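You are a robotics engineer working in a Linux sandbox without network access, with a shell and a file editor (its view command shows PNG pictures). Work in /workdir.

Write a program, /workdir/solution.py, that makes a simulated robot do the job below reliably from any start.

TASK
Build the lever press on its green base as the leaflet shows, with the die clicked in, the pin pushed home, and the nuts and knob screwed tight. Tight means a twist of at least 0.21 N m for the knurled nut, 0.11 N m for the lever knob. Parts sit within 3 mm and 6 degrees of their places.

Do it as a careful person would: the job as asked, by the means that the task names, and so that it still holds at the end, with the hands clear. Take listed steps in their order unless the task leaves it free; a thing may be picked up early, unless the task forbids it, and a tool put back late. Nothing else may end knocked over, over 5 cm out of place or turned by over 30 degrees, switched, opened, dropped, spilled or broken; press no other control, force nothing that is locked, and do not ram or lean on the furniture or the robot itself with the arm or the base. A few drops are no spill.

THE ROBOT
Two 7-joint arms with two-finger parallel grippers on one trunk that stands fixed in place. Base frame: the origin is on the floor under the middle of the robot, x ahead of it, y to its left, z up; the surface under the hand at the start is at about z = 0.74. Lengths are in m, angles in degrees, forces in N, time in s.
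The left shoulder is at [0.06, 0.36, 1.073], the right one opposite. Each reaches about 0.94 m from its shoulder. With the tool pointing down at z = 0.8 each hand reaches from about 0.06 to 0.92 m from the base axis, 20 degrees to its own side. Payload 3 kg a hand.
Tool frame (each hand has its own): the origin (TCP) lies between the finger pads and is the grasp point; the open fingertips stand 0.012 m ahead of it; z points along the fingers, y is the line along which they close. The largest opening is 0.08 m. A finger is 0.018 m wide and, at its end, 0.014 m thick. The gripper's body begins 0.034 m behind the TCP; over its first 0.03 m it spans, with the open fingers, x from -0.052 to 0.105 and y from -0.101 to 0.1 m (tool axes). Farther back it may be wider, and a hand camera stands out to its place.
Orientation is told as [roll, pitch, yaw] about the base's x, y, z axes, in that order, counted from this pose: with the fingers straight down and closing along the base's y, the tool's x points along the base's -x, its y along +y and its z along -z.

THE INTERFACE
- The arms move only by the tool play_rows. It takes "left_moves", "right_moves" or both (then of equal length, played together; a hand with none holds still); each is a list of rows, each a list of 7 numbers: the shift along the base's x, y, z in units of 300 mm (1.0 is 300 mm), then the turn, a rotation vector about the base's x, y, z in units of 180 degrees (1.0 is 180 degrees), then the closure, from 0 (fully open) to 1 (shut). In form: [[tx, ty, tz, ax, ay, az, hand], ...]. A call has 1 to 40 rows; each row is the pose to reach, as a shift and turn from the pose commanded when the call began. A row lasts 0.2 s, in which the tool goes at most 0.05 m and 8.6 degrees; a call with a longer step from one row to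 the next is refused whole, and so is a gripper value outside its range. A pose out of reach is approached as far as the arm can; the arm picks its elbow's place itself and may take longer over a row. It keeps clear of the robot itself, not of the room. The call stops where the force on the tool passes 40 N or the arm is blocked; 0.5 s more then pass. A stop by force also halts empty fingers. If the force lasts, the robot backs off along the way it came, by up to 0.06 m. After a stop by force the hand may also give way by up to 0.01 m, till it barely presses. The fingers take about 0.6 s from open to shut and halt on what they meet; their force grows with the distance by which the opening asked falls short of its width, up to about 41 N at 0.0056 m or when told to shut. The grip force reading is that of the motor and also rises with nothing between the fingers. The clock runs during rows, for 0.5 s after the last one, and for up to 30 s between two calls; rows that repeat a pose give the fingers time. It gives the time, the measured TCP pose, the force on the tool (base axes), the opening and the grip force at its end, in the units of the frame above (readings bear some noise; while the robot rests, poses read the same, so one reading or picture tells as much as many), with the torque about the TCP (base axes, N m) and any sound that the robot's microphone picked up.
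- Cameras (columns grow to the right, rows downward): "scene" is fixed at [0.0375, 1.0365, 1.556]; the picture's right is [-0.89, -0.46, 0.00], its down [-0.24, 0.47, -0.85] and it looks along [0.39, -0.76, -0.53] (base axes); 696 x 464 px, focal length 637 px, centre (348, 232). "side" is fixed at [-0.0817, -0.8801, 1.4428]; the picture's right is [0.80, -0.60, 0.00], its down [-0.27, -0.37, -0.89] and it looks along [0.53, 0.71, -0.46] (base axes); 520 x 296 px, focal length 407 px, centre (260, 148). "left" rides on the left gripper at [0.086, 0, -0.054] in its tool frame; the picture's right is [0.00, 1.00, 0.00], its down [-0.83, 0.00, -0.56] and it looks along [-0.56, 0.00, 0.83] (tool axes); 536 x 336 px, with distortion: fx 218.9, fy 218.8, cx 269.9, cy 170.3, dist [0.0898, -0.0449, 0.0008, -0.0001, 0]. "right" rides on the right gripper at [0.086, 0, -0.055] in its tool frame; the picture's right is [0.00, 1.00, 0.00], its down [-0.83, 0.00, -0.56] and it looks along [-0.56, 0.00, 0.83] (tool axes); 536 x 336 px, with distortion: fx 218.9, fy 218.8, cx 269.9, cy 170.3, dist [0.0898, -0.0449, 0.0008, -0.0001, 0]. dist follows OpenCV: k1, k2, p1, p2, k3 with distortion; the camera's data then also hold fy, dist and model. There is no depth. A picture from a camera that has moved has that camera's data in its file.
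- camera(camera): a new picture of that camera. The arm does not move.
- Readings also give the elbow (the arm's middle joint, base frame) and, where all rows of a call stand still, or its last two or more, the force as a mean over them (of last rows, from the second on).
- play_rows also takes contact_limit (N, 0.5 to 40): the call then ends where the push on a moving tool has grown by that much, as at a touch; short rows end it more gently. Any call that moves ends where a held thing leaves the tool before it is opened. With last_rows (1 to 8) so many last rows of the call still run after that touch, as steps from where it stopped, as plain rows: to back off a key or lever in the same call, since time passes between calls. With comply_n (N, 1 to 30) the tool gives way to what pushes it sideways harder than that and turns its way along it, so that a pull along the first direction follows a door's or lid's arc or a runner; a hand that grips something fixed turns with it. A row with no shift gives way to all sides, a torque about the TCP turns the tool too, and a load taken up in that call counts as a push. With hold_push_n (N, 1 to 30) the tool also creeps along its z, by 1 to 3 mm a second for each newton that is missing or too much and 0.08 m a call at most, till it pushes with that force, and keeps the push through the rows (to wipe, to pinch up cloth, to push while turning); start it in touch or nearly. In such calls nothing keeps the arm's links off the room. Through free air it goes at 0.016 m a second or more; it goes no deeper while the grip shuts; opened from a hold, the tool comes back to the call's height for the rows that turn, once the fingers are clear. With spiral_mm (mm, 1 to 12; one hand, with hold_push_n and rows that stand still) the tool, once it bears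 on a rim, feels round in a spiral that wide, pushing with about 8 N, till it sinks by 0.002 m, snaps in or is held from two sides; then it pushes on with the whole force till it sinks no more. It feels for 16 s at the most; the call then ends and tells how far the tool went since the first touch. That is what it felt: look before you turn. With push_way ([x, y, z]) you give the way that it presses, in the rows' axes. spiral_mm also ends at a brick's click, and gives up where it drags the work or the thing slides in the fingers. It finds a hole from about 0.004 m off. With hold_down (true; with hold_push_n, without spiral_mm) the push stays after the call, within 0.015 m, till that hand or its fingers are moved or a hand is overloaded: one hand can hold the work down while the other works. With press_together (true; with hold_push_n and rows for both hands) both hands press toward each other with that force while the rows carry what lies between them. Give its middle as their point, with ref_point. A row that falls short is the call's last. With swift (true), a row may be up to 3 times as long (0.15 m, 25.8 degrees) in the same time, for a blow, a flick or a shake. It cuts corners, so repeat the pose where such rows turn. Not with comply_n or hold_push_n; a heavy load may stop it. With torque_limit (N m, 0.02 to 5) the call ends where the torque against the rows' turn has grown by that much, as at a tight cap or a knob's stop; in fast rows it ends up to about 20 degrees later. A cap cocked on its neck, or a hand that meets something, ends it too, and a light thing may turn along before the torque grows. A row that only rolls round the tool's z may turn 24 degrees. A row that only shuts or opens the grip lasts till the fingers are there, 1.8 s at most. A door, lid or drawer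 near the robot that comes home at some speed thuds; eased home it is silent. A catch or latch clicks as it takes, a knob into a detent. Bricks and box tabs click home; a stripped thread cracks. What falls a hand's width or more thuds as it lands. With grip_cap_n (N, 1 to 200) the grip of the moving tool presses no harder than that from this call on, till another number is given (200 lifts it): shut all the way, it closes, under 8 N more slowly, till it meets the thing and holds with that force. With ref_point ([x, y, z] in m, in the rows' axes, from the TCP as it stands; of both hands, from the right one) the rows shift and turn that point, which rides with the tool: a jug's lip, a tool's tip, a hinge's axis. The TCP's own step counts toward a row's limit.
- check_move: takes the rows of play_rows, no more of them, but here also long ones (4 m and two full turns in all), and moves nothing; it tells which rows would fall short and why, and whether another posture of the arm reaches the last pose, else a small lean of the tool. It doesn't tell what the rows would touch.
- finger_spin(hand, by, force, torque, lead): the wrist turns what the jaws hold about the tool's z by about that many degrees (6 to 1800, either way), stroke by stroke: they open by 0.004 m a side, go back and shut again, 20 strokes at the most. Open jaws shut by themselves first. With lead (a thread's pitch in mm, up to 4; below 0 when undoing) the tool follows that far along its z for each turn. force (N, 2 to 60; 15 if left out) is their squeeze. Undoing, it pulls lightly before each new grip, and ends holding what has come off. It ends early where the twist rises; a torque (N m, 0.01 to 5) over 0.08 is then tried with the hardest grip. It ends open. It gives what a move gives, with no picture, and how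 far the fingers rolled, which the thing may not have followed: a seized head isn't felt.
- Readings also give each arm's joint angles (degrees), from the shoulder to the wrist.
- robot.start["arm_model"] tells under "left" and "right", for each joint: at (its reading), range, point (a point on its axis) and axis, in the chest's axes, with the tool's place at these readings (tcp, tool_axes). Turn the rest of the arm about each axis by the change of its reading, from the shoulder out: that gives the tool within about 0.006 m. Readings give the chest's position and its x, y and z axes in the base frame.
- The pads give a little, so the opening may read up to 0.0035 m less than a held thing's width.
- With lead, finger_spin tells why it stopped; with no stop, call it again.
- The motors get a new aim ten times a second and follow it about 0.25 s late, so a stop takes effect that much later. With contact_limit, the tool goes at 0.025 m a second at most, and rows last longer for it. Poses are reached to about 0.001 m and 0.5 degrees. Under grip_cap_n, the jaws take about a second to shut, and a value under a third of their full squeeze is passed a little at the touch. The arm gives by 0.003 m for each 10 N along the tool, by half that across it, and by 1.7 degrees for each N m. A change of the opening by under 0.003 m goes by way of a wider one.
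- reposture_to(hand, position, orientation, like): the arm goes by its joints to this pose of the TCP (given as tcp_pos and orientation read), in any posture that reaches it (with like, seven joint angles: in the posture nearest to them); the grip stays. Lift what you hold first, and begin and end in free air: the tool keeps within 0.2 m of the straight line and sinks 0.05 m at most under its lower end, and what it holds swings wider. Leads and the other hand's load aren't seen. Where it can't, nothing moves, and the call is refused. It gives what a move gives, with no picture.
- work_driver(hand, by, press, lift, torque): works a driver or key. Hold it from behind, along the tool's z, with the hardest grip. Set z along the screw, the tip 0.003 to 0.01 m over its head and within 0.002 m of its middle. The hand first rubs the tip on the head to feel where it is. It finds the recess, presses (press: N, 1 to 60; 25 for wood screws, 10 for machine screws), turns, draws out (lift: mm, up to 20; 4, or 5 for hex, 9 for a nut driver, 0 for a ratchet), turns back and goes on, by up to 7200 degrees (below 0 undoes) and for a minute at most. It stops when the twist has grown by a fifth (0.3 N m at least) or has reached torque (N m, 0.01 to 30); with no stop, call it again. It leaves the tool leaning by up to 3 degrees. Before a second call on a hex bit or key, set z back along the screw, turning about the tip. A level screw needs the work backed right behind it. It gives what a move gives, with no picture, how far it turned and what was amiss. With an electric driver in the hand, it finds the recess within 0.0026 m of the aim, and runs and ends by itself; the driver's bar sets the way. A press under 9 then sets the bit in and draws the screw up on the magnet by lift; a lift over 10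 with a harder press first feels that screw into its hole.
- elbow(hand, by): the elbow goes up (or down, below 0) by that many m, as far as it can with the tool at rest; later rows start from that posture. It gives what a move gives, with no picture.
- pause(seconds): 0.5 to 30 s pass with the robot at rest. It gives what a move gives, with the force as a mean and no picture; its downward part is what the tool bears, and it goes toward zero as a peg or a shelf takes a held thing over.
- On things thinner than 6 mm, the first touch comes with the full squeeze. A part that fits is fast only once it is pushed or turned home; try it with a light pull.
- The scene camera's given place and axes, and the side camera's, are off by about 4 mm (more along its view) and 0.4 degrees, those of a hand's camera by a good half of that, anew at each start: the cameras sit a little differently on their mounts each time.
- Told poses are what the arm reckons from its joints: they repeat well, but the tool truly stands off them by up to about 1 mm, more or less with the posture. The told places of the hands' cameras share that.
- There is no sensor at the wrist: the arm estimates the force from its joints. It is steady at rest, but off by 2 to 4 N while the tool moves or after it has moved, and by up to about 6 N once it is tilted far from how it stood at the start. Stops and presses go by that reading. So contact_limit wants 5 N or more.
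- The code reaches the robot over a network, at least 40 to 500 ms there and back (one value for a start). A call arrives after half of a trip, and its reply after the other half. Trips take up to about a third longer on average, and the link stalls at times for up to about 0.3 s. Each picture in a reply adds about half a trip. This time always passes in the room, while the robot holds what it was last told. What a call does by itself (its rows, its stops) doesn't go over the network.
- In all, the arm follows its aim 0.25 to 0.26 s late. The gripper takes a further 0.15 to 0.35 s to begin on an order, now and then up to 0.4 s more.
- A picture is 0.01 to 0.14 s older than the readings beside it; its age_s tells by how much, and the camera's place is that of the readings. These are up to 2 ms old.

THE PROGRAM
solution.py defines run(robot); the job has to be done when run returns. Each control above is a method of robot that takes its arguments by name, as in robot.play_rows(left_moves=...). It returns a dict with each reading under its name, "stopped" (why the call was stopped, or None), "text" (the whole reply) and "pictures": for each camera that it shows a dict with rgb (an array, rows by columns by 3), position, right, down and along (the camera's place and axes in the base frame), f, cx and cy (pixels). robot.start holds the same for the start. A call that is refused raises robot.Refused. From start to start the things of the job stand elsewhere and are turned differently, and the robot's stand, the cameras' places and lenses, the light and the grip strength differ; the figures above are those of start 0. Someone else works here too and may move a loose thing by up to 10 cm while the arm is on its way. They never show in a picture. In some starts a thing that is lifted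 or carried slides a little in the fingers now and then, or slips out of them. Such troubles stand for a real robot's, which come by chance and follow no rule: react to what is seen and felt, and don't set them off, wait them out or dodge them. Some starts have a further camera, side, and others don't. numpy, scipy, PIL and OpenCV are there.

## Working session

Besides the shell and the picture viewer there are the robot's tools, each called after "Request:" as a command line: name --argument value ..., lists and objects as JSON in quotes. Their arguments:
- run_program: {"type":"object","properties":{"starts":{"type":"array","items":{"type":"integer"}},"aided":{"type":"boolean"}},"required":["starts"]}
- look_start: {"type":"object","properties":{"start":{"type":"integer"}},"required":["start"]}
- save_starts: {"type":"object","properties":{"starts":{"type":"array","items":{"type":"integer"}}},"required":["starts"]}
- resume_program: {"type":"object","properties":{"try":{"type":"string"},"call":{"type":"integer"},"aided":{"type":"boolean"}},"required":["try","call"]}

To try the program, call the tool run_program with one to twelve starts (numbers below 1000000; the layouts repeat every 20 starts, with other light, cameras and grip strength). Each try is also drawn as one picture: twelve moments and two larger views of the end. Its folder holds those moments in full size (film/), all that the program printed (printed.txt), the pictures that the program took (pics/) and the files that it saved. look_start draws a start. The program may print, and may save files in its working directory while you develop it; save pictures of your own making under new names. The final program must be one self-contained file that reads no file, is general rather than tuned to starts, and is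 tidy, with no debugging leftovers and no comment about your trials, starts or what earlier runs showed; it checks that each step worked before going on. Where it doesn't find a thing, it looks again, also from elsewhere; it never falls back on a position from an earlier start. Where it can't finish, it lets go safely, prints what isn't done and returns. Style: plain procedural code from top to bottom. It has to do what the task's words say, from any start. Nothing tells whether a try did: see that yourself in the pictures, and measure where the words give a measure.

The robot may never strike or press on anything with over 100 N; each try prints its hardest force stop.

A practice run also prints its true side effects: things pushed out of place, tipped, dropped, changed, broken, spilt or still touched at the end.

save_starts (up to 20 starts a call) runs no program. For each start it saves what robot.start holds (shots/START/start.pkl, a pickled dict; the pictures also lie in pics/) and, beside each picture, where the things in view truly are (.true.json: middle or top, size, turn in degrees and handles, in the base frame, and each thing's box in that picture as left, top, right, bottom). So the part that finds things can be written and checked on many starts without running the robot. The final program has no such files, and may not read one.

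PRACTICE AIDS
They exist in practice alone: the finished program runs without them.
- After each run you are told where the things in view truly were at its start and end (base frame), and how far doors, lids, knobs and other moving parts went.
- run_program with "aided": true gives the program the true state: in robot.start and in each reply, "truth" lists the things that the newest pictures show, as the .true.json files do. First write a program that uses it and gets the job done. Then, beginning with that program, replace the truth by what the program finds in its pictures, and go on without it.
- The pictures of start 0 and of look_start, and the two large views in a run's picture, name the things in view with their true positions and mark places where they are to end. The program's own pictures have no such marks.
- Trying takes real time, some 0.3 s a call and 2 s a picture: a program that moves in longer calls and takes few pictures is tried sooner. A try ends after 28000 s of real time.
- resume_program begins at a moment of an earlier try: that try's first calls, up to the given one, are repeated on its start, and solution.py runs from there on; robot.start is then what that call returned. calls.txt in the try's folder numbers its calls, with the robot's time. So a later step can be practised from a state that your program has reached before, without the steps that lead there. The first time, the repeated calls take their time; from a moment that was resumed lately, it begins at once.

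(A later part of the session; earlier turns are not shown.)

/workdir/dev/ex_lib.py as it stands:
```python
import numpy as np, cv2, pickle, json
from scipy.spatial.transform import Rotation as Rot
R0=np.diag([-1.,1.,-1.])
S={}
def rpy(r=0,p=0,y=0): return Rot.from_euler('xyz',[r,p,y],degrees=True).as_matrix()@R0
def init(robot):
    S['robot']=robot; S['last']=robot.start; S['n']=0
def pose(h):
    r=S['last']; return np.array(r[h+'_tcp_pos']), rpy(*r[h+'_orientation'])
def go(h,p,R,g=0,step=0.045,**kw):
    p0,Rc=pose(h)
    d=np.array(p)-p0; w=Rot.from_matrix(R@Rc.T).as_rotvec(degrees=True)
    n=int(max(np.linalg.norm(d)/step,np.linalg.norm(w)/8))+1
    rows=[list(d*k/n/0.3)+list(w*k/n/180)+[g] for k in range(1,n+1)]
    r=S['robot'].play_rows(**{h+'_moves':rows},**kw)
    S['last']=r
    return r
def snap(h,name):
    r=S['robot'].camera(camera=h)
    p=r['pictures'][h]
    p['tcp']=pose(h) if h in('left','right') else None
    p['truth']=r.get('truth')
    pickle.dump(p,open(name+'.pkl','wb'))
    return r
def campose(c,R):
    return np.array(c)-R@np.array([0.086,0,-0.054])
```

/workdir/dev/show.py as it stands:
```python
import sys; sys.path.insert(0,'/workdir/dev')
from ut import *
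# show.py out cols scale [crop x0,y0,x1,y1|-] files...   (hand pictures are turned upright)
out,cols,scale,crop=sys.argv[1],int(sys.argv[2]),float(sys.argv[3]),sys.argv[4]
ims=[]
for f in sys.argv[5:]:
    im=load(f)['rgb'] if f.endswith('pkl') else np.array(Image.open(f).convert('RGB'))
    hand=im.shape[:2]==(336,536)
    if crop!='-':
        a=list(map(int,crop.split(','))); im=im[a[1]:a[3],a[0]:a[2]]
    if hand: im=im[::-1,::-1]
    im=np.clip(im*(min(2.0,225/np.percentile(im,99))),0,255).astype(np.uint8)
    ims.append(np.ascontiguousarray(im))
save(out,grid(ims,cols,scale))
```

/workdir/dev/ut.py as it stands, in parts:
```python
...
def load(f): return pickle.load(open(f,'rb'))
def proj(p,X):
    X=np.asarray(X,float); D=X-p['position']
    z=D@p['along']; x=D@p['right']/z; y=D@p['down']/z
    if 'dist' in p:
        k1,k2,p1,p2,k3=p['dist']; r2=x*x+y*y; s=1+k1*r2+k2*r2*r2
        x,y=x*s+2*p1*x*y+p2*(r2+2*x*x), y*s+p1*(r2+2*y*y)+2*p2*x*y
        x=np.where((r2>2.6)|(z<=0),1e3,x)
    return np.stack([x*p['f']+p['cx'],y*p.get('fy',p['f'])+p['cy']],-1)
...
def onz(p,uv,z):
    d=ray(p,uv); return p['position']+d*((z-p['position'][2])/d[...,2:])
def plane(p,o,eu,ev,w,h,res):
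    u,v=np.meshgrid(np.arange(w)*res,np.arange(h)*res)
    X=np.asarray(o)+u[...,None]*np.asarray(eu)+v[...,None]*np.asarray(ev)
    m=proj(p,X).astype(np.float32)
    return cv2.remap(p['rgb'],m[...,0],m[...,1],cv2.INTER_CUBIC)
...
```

View /workdir/v/a.png

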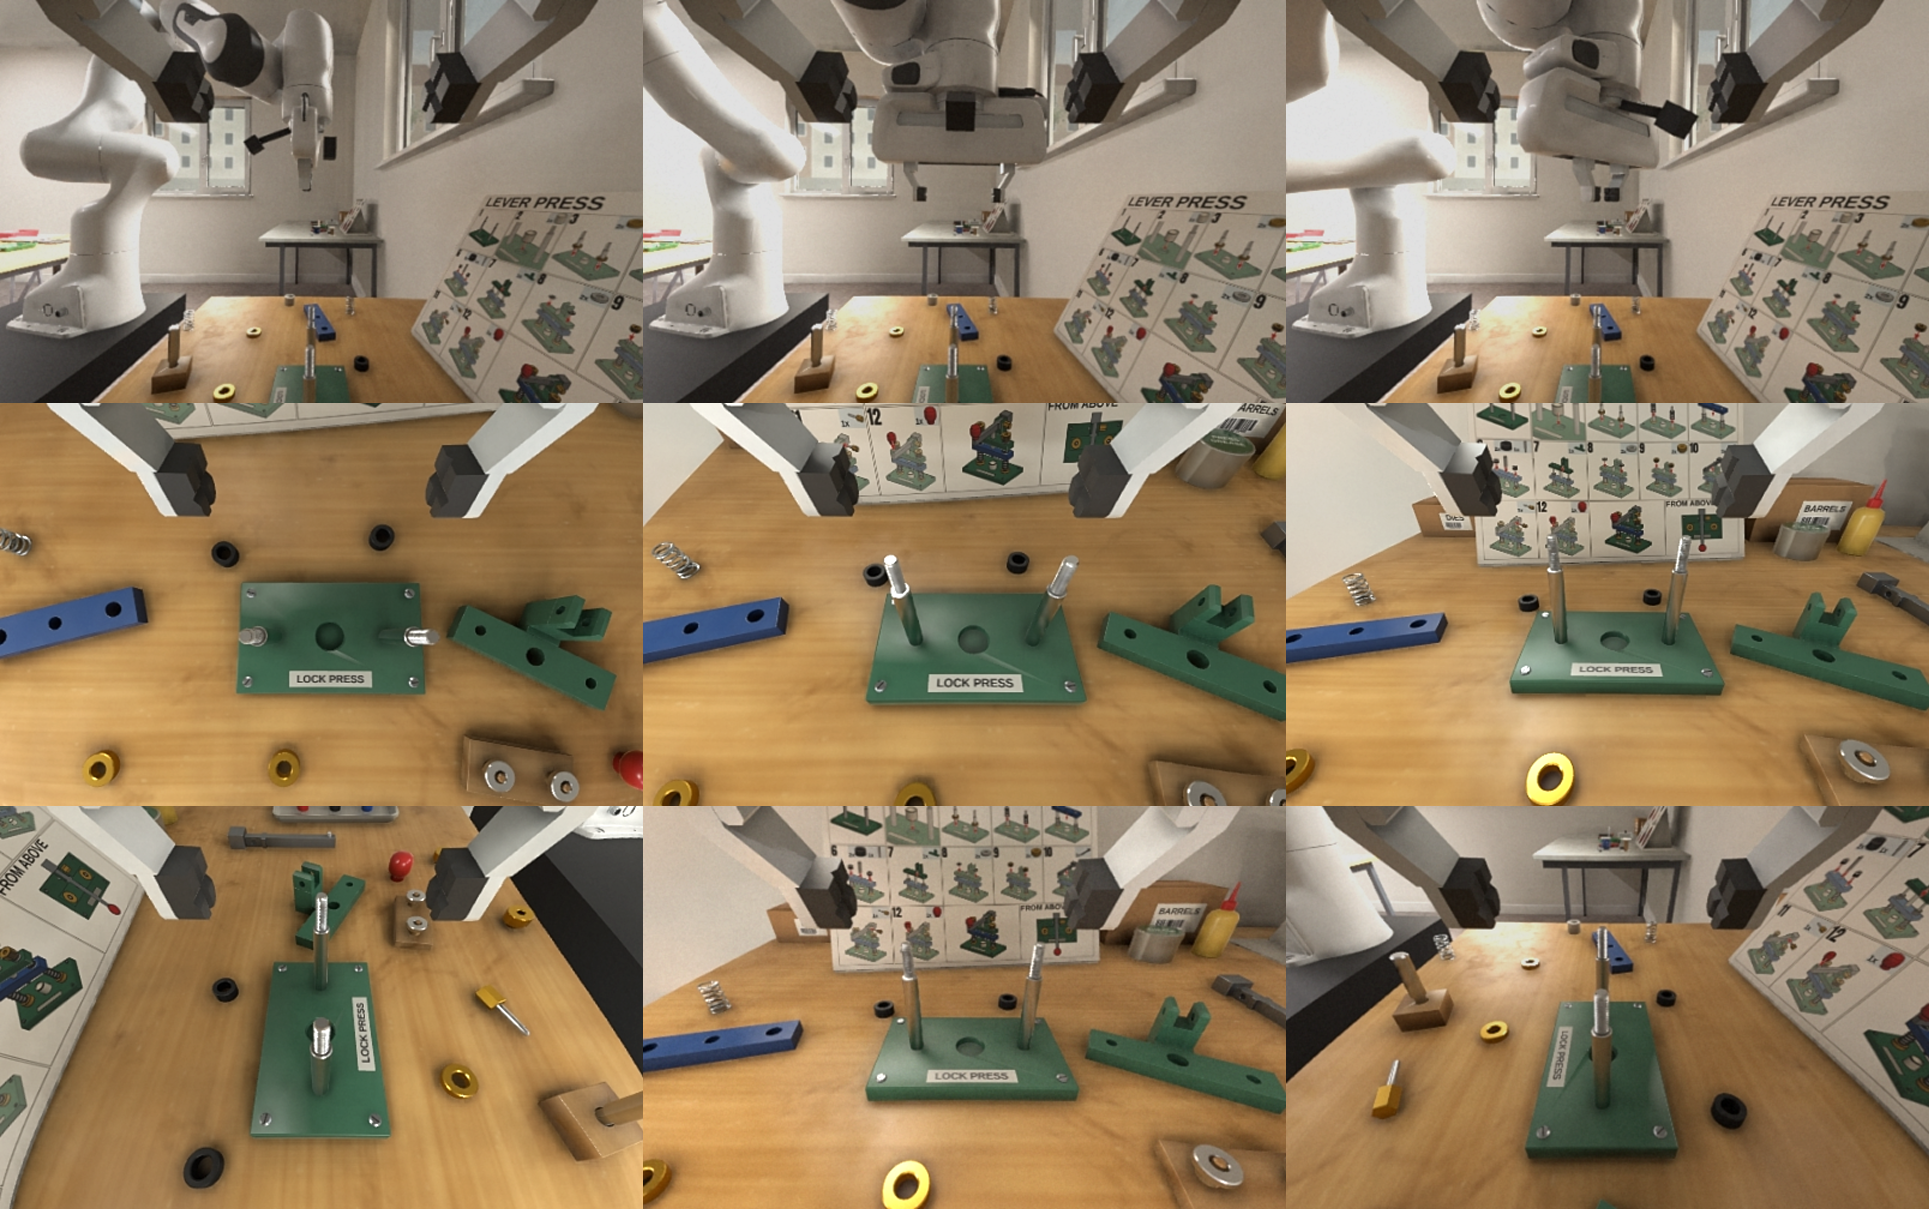

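```bash
cd /workdir; cat > dev/ba.py <<'E'
import sys; sys.path.insert(0,'/workdir/dev')
from ut import *
from scipy.spatial.transform import Rotation as Rot
from scipy.optimize import least_squares
from scipy.ndimage import map_coordinates
np.set_printoptions(precision=3,suppress=True,linewidth=160)
def adj(p,m):
    q=dict(p); R=np.stack([p['right'],p['down'],p['along']],1)
    u,_,vt=np.linalg.svd(R); R=u@vt
    q['position']=p['position']+R@m[:3]/1000
    R=R@Rot.from_rotvec(m[3:],degrees=True).as_matrix()
    q['right'],q['down'],q['along']=R.T
    return q
def seg(a,b,n):
    a,b=np.array(a,float),np.array(b,float); t=(np.arange(n)+0.5)/n*0.9+0.05
    return np.hstack([a+t[:,None]*(b-a),np.tile((b-a)/np.linalg.norm(b-a),(n,1))])
def rect(x0,x1,y0,y1,z,nx,ny):
    return np.vstack([seg([x0,y0,z],[x1,y0,z],nx),seg([x0,y1,z],[x1,y1,z],nx),seg([x0,y0,z],[x0,y1,z],ny),seg([x1,y0,z],[x1,y1,z],ny)])
def circ(c,r,n):
    a=np.arange(n)*2*np.pi/n
    return np.hstack([np.array(c)+r*np.stack([np.cos(a),np.sin(a),0*a],1),np.stack([-np.sin(a),np.cos(a),0*a],1)])
def sil(c,r,z0,z1,eye,n):
    d=eye[:2]-c; D=np.linalg.norm(d); a0=np.arctan2(d[1],d[0]); b=np.arccos(min(1,r/D))
    return np.vstack([seg([c[0]+r*np.cos(a),c[1]+r*np.sin(a),z0],[c[0]+r*np.cos(a),c[1]+r*np.sin(a),z1],n) for a in(a0-b,a0+b)])
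def measure(p,E,rng):
    uv=proj(p,E[:,:3]); t=proj(p,E[:,:3]+1e-4*E[:,3:])-uv; t/=np.linalg.norm(t,axis=1,keepdims=True)+1e-12; n=t[:,::-1]*[1,-1]
    s=np.arange(-rng-1,rng+1.01,0.25)
    im=cv2.GaussianBlur(p['rgb'].astype(np.float32),(0,0),0.6)
    P=(uv[:,None]+s[None,:,None]*n[:,None]).astype(np.float32)
    pr=sum(cv2.remap(im,P[...,0]+np.float32(k*t[:,:1]),P[...,1]+np.float32(k*t[:,1:]),cv2.INTER_CUBIC) for k in(-1,0,1))/3
    g=np.linalg.norm(pr[:,4:]-pr[:,:-4],axis=2); ss=s[2:-2]
    k=np.clip(g.argmax(1),1,len(ss)-2); i=np.arange(len(k))
    a,b,c=g[i,k-1],g[i,k],g[i,k+1]
    ok=(b>=a)&(b>=c)&(b>6)&(uv[:,0]>4)&(uv[:,0]<531)&(uv[:,1]>4)&((uv[:,1]<225)|(abs(uv[:,0]-270)<70)&(uv[:,1]<330))
    off=ss[k]+0.125*(a-c)/np.minimum(a-2*b+c,-1e-6)
    return uv+np.where(ok,off,0)[:,None]*n,n,ok
def fit(views,edges,x0,cam=None,prior=None,rngs=(6,4,2,1.5,1.5)):
    x=np.array(x0,float)
    cam=cam or (lambda i,x:views[i])
    for rng in rngs:
        M=[measure(cam(i,x),edges(x,cam(i,x)),rng) for i in range(len(views))]
        def res(x,split=False):
            o=[]
            for i,(q,n,ok) in enumerate(M):
                c=cam(i,x); o.append((((proj(c,edges(x,c)[:,:3])-q)*n).sum(1))[ok])
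            return o if split else np.concatenate(o+[prior(x) if prior else (x-x0)*1e-3])
        x=least_squares(res,x,loss='cauchy',f_scale=rng/5,max_nfev=15).x
    return x,res(x,True)
def place(E,x,y,yaw,z=740):
    R=Rot.from_euler('z',yaw,degrees=True).as_matrix()
    return np.hstack([(E[:,:3]@R.T+[x,y,z])/1000,E[:,3:]@R.T])
def local(c,x,y,yaw,z=740):
    R=Rot.from_euler('z',yaw,degrees=True).as_matrix()
    return R.T@(c['position']*1000-[x,y,z])
def draw(p,E,k=4,pad=12):
    uv=proj(p,E[:,:3]); uv=uv[(abs(uv-[268,168])<[268,168]).all(1)]
    lo=np.maximum(uv.min(0)-pad,0).astype(int); hi=(uv.max(0)+pad).astype(int)
    im=cv2.resize(p['rgb'][lo[1]:hi[1],lo[0]:hi[0]],None,fx=k,fy=k,interpolation=cv2.INTER_CUBIC)
    for q in uv: cv2.circle(im,tuple(np.round((q-lo+0.5)*k-0.5).astype(int)),1,(255,0,255),-1)
    return np.ascontiguousarray(im[::-1,::-1])
E
cat > /tmp/f.py <<'E'
import sys; sys.path.insert(0,'dev')
from ba import *
fs=sorted(glob.glob('runs/004*/[lr]*.pkl')); V=[load(f) for f in fs]
def edges(x,c):
    X,Y,yaw,a,b,h,l0,l1,lw,rs=x[12:22]
    E=np.vstack([rect(-a,a,-b,b,h,20,30),rect(l0,l1,-lw,lw,h,4,16),circ([0,0,h],rs,24)])
    return place(E,X,Y,yaw)
p=V[1]; print(onz(p,[[535-x/1.2,335-(y-403)/1.2] for x,y in [(241,583),(420,583),(237,693),(425,693),(289,671),(372,687),(330,636)]],0.752)*1000)
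x0=[0]*12+[495,100,0,47,80,12,-42,-29,35,12.5]
for mode in ('cam','tcp'):
    W=[]
    for p in V:
        q=dict(p)
        if mode=='tcp':
            t,R=p['tcp']; q['position']=t+R@[0.086,0,-0.055]; q['along']=R@[-0.5625,0,0.8268]; q['right']=R@[0,1,0.]; q['down']=np.cross(q['along'],q['right'])
        W.append(q)
    cam=lambda i,x:adj(W[i],x[:6] if i<13 else x[6:12])
    x,r=fit(W,edges,x0,cam)
    print(mode,x); print(np.array([np.median(abs(q)) for q in r]))
    if mode=='cam': pickle.dump((x,[cam(i,x) for i in range(26)]),open('/tmp/ba2.pkl','wb'))
E
time python3 /tmp/f.py
```

```text
[[543.395 170.016 752.   ]
 [543.141   6.442 752.   ]
 [446.814 169.346 752.   ]
 [446.917   7.768 752.   ]
 [464.679 125.044 752.   ]
 [451.329  52.714 752.   ]
 [494.976  88.755 752.   ]]
cam [  1.073  -0.907   1.931  -0.066  -0.1    -0.678   0.112   1.002   0.154  -0.021  -0.158  -0.442 494.769  95.549   0.439  48.195  73.581  14.293 -42.616
 -29.291  34.501   7.588]
[0.13  0.204 0.293 0.37  0.344 0.351 0.29  0.358 0.301 0.124 0.261 0.385 0.175 0.217 0.27  0.291 0.498 0.232 0.279 0.484 0.3   0.238 0.201 0.247 0.537 0.218]
tcp [  0.477  -1.982   2.209  -0.252   0.08   -0.751  -1.386   1.369   1.765  -0.087   0.254  -0.713 495.367  93.638   0.656  48.025  76.449  14.173 -42.559
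 -29.284  31.861  10.535]
[0.156 0.159 0.204 0.232 0.304 0.285 0.411 0.498 0.272 0.299 0.428 0.272 0.139 0.105 0.251 0.203 0.399 0.314 0.593 0.324 0.351 0.253 0.265 0.295 0.212 0.321]
real	0m24.122s
user	0m30.171s
sys	0m0.493s
```

```bash
cd /workdir; export OMP_NUM_THREADS=1; sed -i 's/x0=\[0\]\*12+.*/x0=[0]*12+[495,88.5,0,48,80,14,-42.5,-29.5,35,12.5]/' /tmp/f.py; cat >> /tmp/f.py <<'E'
    # per-view base position
    for i in range(26):
        c=cam(i,x)
        def e1(y,c):
            z=x.copy(); E=edges(z,c); E[:,:3]+=y/1000; return E
        y,r=fit([c],e1,[0,0,0],rngs=(2,1.5))
        print(fs[i][16:-4],y,round(np.median(abs(r[0])),2),end=' | ' if i%3<2 else '\n')
    print()
E
time python3 /tmp/f.py
```

```text
[[543.395 170.016 752.   ]
 [543.141   6.442 752.   ]
 [446.814 169.346 752.   ]
 [446.917   7.768 752.   ]
 [464.679 125.044 752.   ]
 [451.329  52.714 752.   ]
 [494.976  88.755 752.   ]]
cam [  0.541  -1.097   0.799  -0.139  -0.024  -0.275  -0.461   0.894  -1.112  -0.102  -0.075   0.027 494.839  89.29    0.017  48.401  80.472  14.311 -42.932
 -29.54   35.638  13.115]
[0.158 0.188 0.245 0.26  0.248 0.262 0.345 0.32  0.248 0.233 0.272 0.452 0.269 0.307 0.197 0.226 0.324 0.253 0.272 0.464 0.375 0.197 0.24  0.276 0.358 0.204]
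left00 [ 0.092 -0.06  -0.093] 0.15 | left01 [ 0.006  0.068 -0.544] 0.12 | left02 [-0.284 -0.078  0.451] 0.23
left03 [ 0.084 -0.057  0.215] 0.22 | left04 [-0.257  0.168  0.189] 0.19 | left05 [-0.306 -0.66  -0.677] 0.2
left06 [-0.305 -0.513 -0.357] 0.21 | left07 [ 0.249  0.135 -0.808] 0.24 | left08 [ 0.219 -0.127 -0.599] 0.18
left09 [ 0.089  0.304 -0.291] 0.19 | left10 [-0.318 -0.176 -0.234] 0.25 | left11 [-0.527  0.582 -0.617] 0.19
left12 [-0.36   0.061  0.407] 0.17 | right00 [0.226 0.087 0.438] 0.11 | right01 [ 0.057 -0.143  0.151] 0.18
right02 [-0.069 -0.006  0.514] 0.17 | right03 [0.626 0.006 0.082] 0.23 | right04 [-0.059  0.259 -0.047] 0.21
right05 [ 0.202 -0.133 -0.536] 0.21 | right06 [0.456 0.618 0.264] 0.17 | right07 [-0.043  0.271  0.272] 0.3
right08 [ 0.01  -0.278 -0.402] 0.19 | right09 [-0.144 -0.031  0.374] 0.27 | right10 [ 0.168  0.124 -0.649] 0.18
right11 [ 0.404 -0.1   -0.241] 0.18 | right12 [-0.16   0.018  0.614] 0.17 | 
tcp [  0.489  -2.03    2.726  -0.238   0.022  -0.266  -0.725   1.54    1.439  -0.057   0.02   -0.338 495.338  90.341   0.252  48.018  79.904  14.202 -42.551
 -29.292  35.351  12.97 ]
[0.137 0.174 0.217 0.193 0.239 0.336 0.43  0.269 0.25  0.27  0.451 0.238 0.17  0.085 0.21  0.163 0.239 0.263 0.551 0.336 0.335 0.214 0.274 0.342 0.23  0.25 ]
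left00 [-0.166  0.199  0.372] 0.13 | left01 [-0.092 -0.105 -0.126] 0.14 | left02 [0.037 0.078 0.192] 0.15
left03 [ 0.052 -0.186 -0.156] 0.2 | left04 [0.005 0.372 0.609] 0.21 | left05 [ 0.289 -0.664 -0.341] 0.19
left06 [ 0.408 -0.631 -0.479] 0.18 | left07 [ 0.08  -0.037 -0.869] 0.26 | left08 [ 0.109  0.058 -0.025] 0.21
left09 [ 0.014 -0.141 -0.266] 0.25 | left10 [ 0.321  0.058 -0.85 ] 0.19 | left11 [ 0.049  0.123 -0.627] 0.17
left12 [-0.138 -0.016  0.549] 0.12 | right00 [-0.28   0.192  0.611] 0.12 | right01 [-0.007 -0.103 -0.404] 0.23
right02 [-0.096  0.305  0.195] 0.15 | right03 [0.025 0.11  0.247] 0.24 | right04 [-0.077 -0.542 -0.406] 0.18
right05 [-0.503 -1.057 -0.889] 0.25 | right06 [-0.436  0.015 -0.415] 0.2 | right07 [0.076 0.129 0.049] 0.33
right08 [ 0.11  -0.372 -0.639] 0.18 | right09 [-0.257  0.135  0.278] 0.26 | right10 [-0.19  -0.49   0.655] 0.24
right11 [-0.005  0.787 -0.051] 0.15 | right12 [-0.128  0.252 -0.064] 0.18 | 
real	0m14.469s
user	0m13.500s
sys	0m0.369s
```

```bash
cd /workdir; export OMP_NUM_THREADS=1; cat > /tmp/g.py <<'E'
import sys; sys.path.insert(0,'dev')
from ba import *
from scipy.sparse import lil_matrix
fs=sorted(glob.glob('runs/004*/[lr]*.pkl')); V=[load(f) for f in fs]
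x,C=load('/tmp/ba2.pkl')
# patch matches on the table plane, the base plate and against one reference
res=0.0007
def valid(p,o,w,h):
    q=dict(p); m=np.zeros((336,536),np.uint8); m[3:222,3:-3]=255; m[3:330,205:335]=255; q['rgb']=m
    return plane(q,o,[0,1,0],[1,0,0],w,h,res)>250
def hp(im):
    g=np.log(im.astype(np.float32).sum(2)+30); return cv2.GaussianBlur(g,(0,0),1.5)-cv2.GaussianBlur(g,(0,0),5)
obs=[]
for z,o,w,h,hw in((0.74,[0.33,-0.2,0.74],860,520,16),(0.754,[0.44,0.0,0.754],260,160,9)):
    I=[plane(c,o,[0,1,0],[1,0,0],w,h,res) for c in C]
    Mk=[]
    for c,im in zip(C,I):
        f=cv2.GaussianBlur(im.astype(np.float32),(0,0),1); ch=np.log((f[...,[0,2]]+5)/(f[...,1:2]+5))
        ok=valid(c,o,w,h)
        if z==0.74:
            ok&=np.linalg.norm((ch-np.median(ch[ok],0))/[0.1,0.25],axis=2)<1
            ok=cv2.erode(ok.astype(np.uint8),np.ones((15,15)))>0
        Mk.append(cv2.erode(ok.astype(np.uint8),np.ones((2*hw+5,2*hw+5)))>0)
    H=[hp(i) for i in I]
    ref=1
    mask=Mk[ref].astype(np.uint8)
    if z>0.75:
        m=np.zeros_like(mask); m[24:32,75:180]=1; mask&=m
    mask[:hw+7]=0;mask[-hw-7:]=0;mask[:,:hw+7]=0;mask[:,-hw-7:]=0
    pts=cv2.goodFeaturesToTrack(H[ref],60,0.01,hw*1.3,mask=mask,blockSize=hw*2-1)[:,0].astype(int)
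    for (u,v) in pts:
        T=H[ref][v-hw:v+hw+1,u-hw:u+hw+1]; tr=[]
        for i in range(26):
            if not Mk[i][v,u]: continue
            r=cv2.matchTemplate(H[i][v-hw-5:v+hw+6,u-hw-5:u+hw+6],T,cv2.TM_CCOEFF_NORMED)
            b,a=np.unravel_index(r.argmax(),r.shape)
            if r.max()<0.8 or min(a,b)==0 or max(a,b)==10: continue
            q=r[b-1:b+2,a-1:a+2].astype(float)
            g=np.array([q[1,2]-q[1,0],q[2,1]-q[0,1]])/2; xy=(q[2,2]+q[0,0]-q[0,2]-q[2,0])/4
            d=-np.linalg.solve([[q[1,2]+q[1,0]-2*q[1,1],xy],[xy,q[2,1]+q[0,1]-2*q[1,1]]],g)
            tr.append((i,proj(C[i],np.array(o)+[(v+b-5+d[1])*res,(u+a-5+d[0])*res,0])))
        if len(tr)>3: obs.append((z,tr))
print(len(obs),sum(len(t) for z,t in obs))
vi=np.array([i for z,t in obs for i,_ in t]); pi=np.array([k for k,(z,t) in enumerate(obs) for _ in t]); Z=np.array([z for z,t in obs for _ in t])
unit=dict(V[0],right=np.array([1.,0,0]),down=np.array([0,1.,0]),along=np.array([0,0,1.]))
D=ray(unit,np.array([q for z,t in obs for _,q in t]))
print(np.bincount(vi))
def resid(cams):
    R=np.array([np.stack([c['right'],c['down'],c['along']],1) for c in cams])[vi]; P=np.array([c['position'] for c in cams])[vi]
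    d=np.einsum('nij,nj->ni',R,D); X=P+d*((Z-P[:,2])/d[:,2])[:,None]
    Xm=np.stack([np.bincount(pi,X[:,k])/np.bincount(pi) for k in range(3)],1)[pi]
    q=np.einsum('nji,nj->ni',R,Xm-P); return ((q[:,:2]/q[:,2:]-D[:,:2])*219).ravel()
for mode in('cam','tcp','mix'):
    W=[]
    for p in V:
        q=dict(p); t,R=p['tcp']
        if mode=='tcp':
            q['position']=t+R@[0.086,0,-0.055]; q['along']=R@[-0.5625,0,0.8268]; q['right']=R@[0,1,0.]; q['down']=np.cross(q['along'],q['right'])
        if mode=='mix': q['position']=t-q['along']*0.09385-q['down']*0.04017
        W.append(q)
    f=lambda x:resid([adj(W[i],x[:6] if i<13 else x[6:12]) for i in range(26)])
    s=least_squares(f,np.zeros(12),loss='cauchy',f_scale=0.5); print(mode,s.x,np.median(abs(s.fun)))
    def f2(x):
        cs=[adj(W[i],x[:6] if i<13 else x[6:12]) for i in range(26)]
        for i,c in enumerate(cs): c['position']=c['position']+(x[12:15] if i<13 else x[15:18])/1000
        return np.r_[resid(cs),x[12:]*0.3]
    s=least_squares(f2,np.zeros(18),loss='cauchy',f_scale=0.5); print(' +shift',s.x,np.median(abs(s.fun)))
    if mode=='cam':
        f=lambda x:np.r_[resid([adj(W[i],x[6*i:6*i+6]) for i in range(26)]),x*np.tile([.1,.1,.1,.5,.5,.5],26)]
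        s=least_squares(f,np.zeros(156),loss='cauchy',f_scale=0.3,max_nfev=30); print('free',np.median(abs(s.fun))); print(s.x.reshape(-1,12).round(2))
E
time python3 /tmp/g.py
```

```text
41 663
[36 41 31 28 21 29 26 32 30 17 25 25 32 26 36 26 18 18 20 20 25 24 12 21 21 23]
cam [ 0.882 -1.836  2.923 -0.184 -0.124 -0.157  0.301  0.532  1.355 -0.041 -0.253 -0.001] 0.17678660200171314
 +shift [ 0.907 -1.937  4.224 -0.161 -0.138 -0.214  0.153  1.072  2.555 -0.026 -0.2   -0.061  0.337  0.068 -0.371 -0.337 -0.068 -1.045] 0.11445565317698234
free 0.0672279169378774
[[ 0.35 -1.44  0.6  -0.06 -0.06 -0.16  0.24 -1.1   1.59  0.03 -0.07 -0.19]
 [ 0.46 -1.65  1.65 -0.06 -0.08 -0.16  0.73 -2.07  1.17 -0.13 -0.13 -0.19]
 [ 0.85 -1.1   1.53 -0.01 -0.21 -0.25  1.15 -1.54  2.39 -0.19 -0.25 -0.26]
 [ 1.67 -1.12  1.94 -0.11 -0.37 -0.19  0.09 -1.61  1.13 -0.07 -0.03 -0.13]
 [ 0.52 -1.48  1.29 -0.   -0.07 -0.26  0.58 -2.02  1.34 -0.1  -0.06 -0.11]
 [ 0.61 -2.38  1.51 -0.31  0.01 -0.12  0.55 -2.25  1.25 -0.29 -0.   -0.14]
 [ 0.42 -1.41  1.5  -0.02 -0.09 -0.19 -0.29  0.26 -0.93  0.01 -0.15 -0.07]
 [-0.44  0.91  0.7   0.15 -0.13 -0.02  0.12  0.51  0.    0.11 -0.26 -0.09]
 [-0.06  1.13 -0.4   0.29 -0.21 -0.12 -0.62  1.28 -0.02  0.14 -0.22 -0.13]
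 [-0.27  0.61  0.86 -0.19 -0.3  -0.04  0.31  1.67  0.54 -0.06 -0.48 -0.08]
 [-0.84  0.62 -0.12  0.05 -0.17 -0.02  0.58  0.79  0.31  0.12 -0.28 -0.14]
 [-0.18  0.01 -0.09 -0.05 -0.11  0.03  0.23  0.32  0.3  -0.11 -0.04  0.07]
 [ 0.5   0.41  0.04 -0.09 -0.03  0.08  0.16  0.37  0.02  0.05 -0.27 -0.1 ]]
tcp [ 0.822 -2.143  2.815 -0.206 -0.064 -0.214 -0.623  1.352  1.542 -0.033 -0.075 -0.066] 0.1911946339103334
 +shift [ 0.685 -1.968  3.579 -0.199 -0.063 -0.232 -0.33   1.241  2.049 -0.015 -0.095 -0.036 -0.282  0.267 -0.229  0.282 -0.266 -0.379] 0.1346813749197405
mix [ 0.919 -2.168  3.638 -0.206 -0.096 -0.181 -0.285  1.307  2.336 -0.025 -0.155 -0.078] 0.16178952155218565
 +shift [ 0.749 -1.974  4.307 -0.196 -0.091 -0.198 -0.076  1.116  2.835 -0.014 -0.153 -0.042 -0.273  0.289 -0.216  0.273 -0.289 -0.244] 0.12012542233475672
real	0m7.746s
user	0m6.142s
sys	0m0.896s
```

```bash
cd /workdir
(cat dev/ex_lib.py; sed -n '/^def proj/,/^def save/p' dev/ut.py | head -n -1) > solution.py; cat >> solution.py <<'E'
def snap(h,name,**kw):
    r=S['robot'].camera(camera=h)
    p=r['pictures'][h]
    p['tcp']=pose(h); p['hand']=h; p.update(kw)
    p['truth']=r.get('truth'); p['read']={k:v for k,v in S['last'].items() if k not in('pictures','truth','text')}
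    pickle.dump(p,open(name+'.pkl','wb')); return p
def view(h,p,R,name,**kw):
    r=go(h,p,R); S['last']=S['robot'].pause(seconds=0.5)
    e=np.linalg.norm(pose(h)[0]-p)
    if e>0.003 or r['stopped']: print(name,'short',round(e,3),np.round(p,2),r['stopped'])
    return snap(h,name,**kw)
def lookat(h,t,dist,yaw,pitch,name):
    R=rpy(0,pitch,yaw); return view(h,campose(np.array(t)-R@np.array([-0.45,0,0.893])*dist,R),R,name)
def run(robot):
    init(robot)
    rng=np.random.default_rng(int(robot.start['left_tcp_pos'][0]*1e4))
    im=plane(robot.start['pictures']['scene'],[0.2,-0.5,0.752],[0,1,0],[1,0,0],500,400,0.002).astype(float)
    g=cv2.morphologyEx(((im[...,1]>im[...,0]*1.08)&(im[...,1]>im[...,2])).astype(np.uint8),cv2.MORPH_OPEN,np.ones((3,3)))
    n,l,st,c=cv2.connectedComponentsWithStats(g)
    k=[k for k in range(1,n) if 2000<st[k,4]<5500][0]
    B=np.array([0.2+c[k,1]*0.002,-0.5+c[k,0]*0.002,0.74])
    T=robot.start['truth']; knob=None
    for h,o,sg in (('right','left',-1),('left','right',1)):
        go(o,[0.42,-0.5*sg,1.05],rpy())
        view(h,[0.55,0.15*sg,1.05],rpy(0,15,0),f'high_{h}')
        R=rpy(0,20,0)
        for j,(v,u) in enumerate([(-0.2,0.1),(-0.2,0.3),(-0.02,0.3),(-0.02,0.1)]):
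            p=view(h,campose(B+[v,u*sg,0.26],R),R,f'sur_{h}{j}',B=B)
            im=plane(p,B+[-0.3,-0.43,0.022],[0,1,0],[1,0,0],400,230,0.002).astype(float)
            n,l,st,c=cv2.connectedComponentsWithStats(((im[...,0]>2.4*im[...,1]+10)).astype(np.uint8))
            for k in range(1,n):
                if st[k,4]>120 and (knob is None or B[1]-0.43+c[k,0]*0.002>knob[1]+0.02): knob=B+[-0.3+c[k,1]*0.002,-0.43+c[k,0]*0.002,0.018]
        for j,(yaw,pitch,d) in enumerate([(0,25,0.23),(0,0,0.22),(0,-25,0.24),(-70,0,0.22),(70,0,0.22)]):
            lookat(h,B+[0,0,0.02],d,yaw,pitch,f'base_{h}{j}')
        things=[t for t in T if (t['centre'][1]-0.03)*sg>0]+([dict(name='a knob',centre=list(knob),foot_top_z=[0.74,0.776],yaw=0)] if sg<0 and knob is not None else [])
        for j,t in enumerate(things):
            c=np.array(t['centre']); best=None
            for yaw in rng.uniform(-90,90,12):
                R=rpy(0,0,yaw); cl=1
                for q in [B+[0,0.048,0],B-[0,0.048,0],np.array([B[0]+0.23,c[1],0])]:
                    d=R.T@(q-c); cl=min(cl,max(abs(d[0])-0.05,abs(d[1])-0.105),max(abs(d[0]-0.05)-0.06,abs(d[1])-0.02))
                if best is None or min(cl,0.02)>best[0]: best=(min(cl,0.02),R)
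            R=best[1]; z=t['foot_top_z'][1]+0.05 if best[0]>0.012 else 0.85
            go(h,[c[0],c[1],0.9],R)
            view(h,[c[0],c[1],z],R,f'part_{t["name"].split()[-1]}_{h}{j}',thing=t)
            go(h,[c[0],c[1],0.9],R)
E
```

```text
(no output)
```

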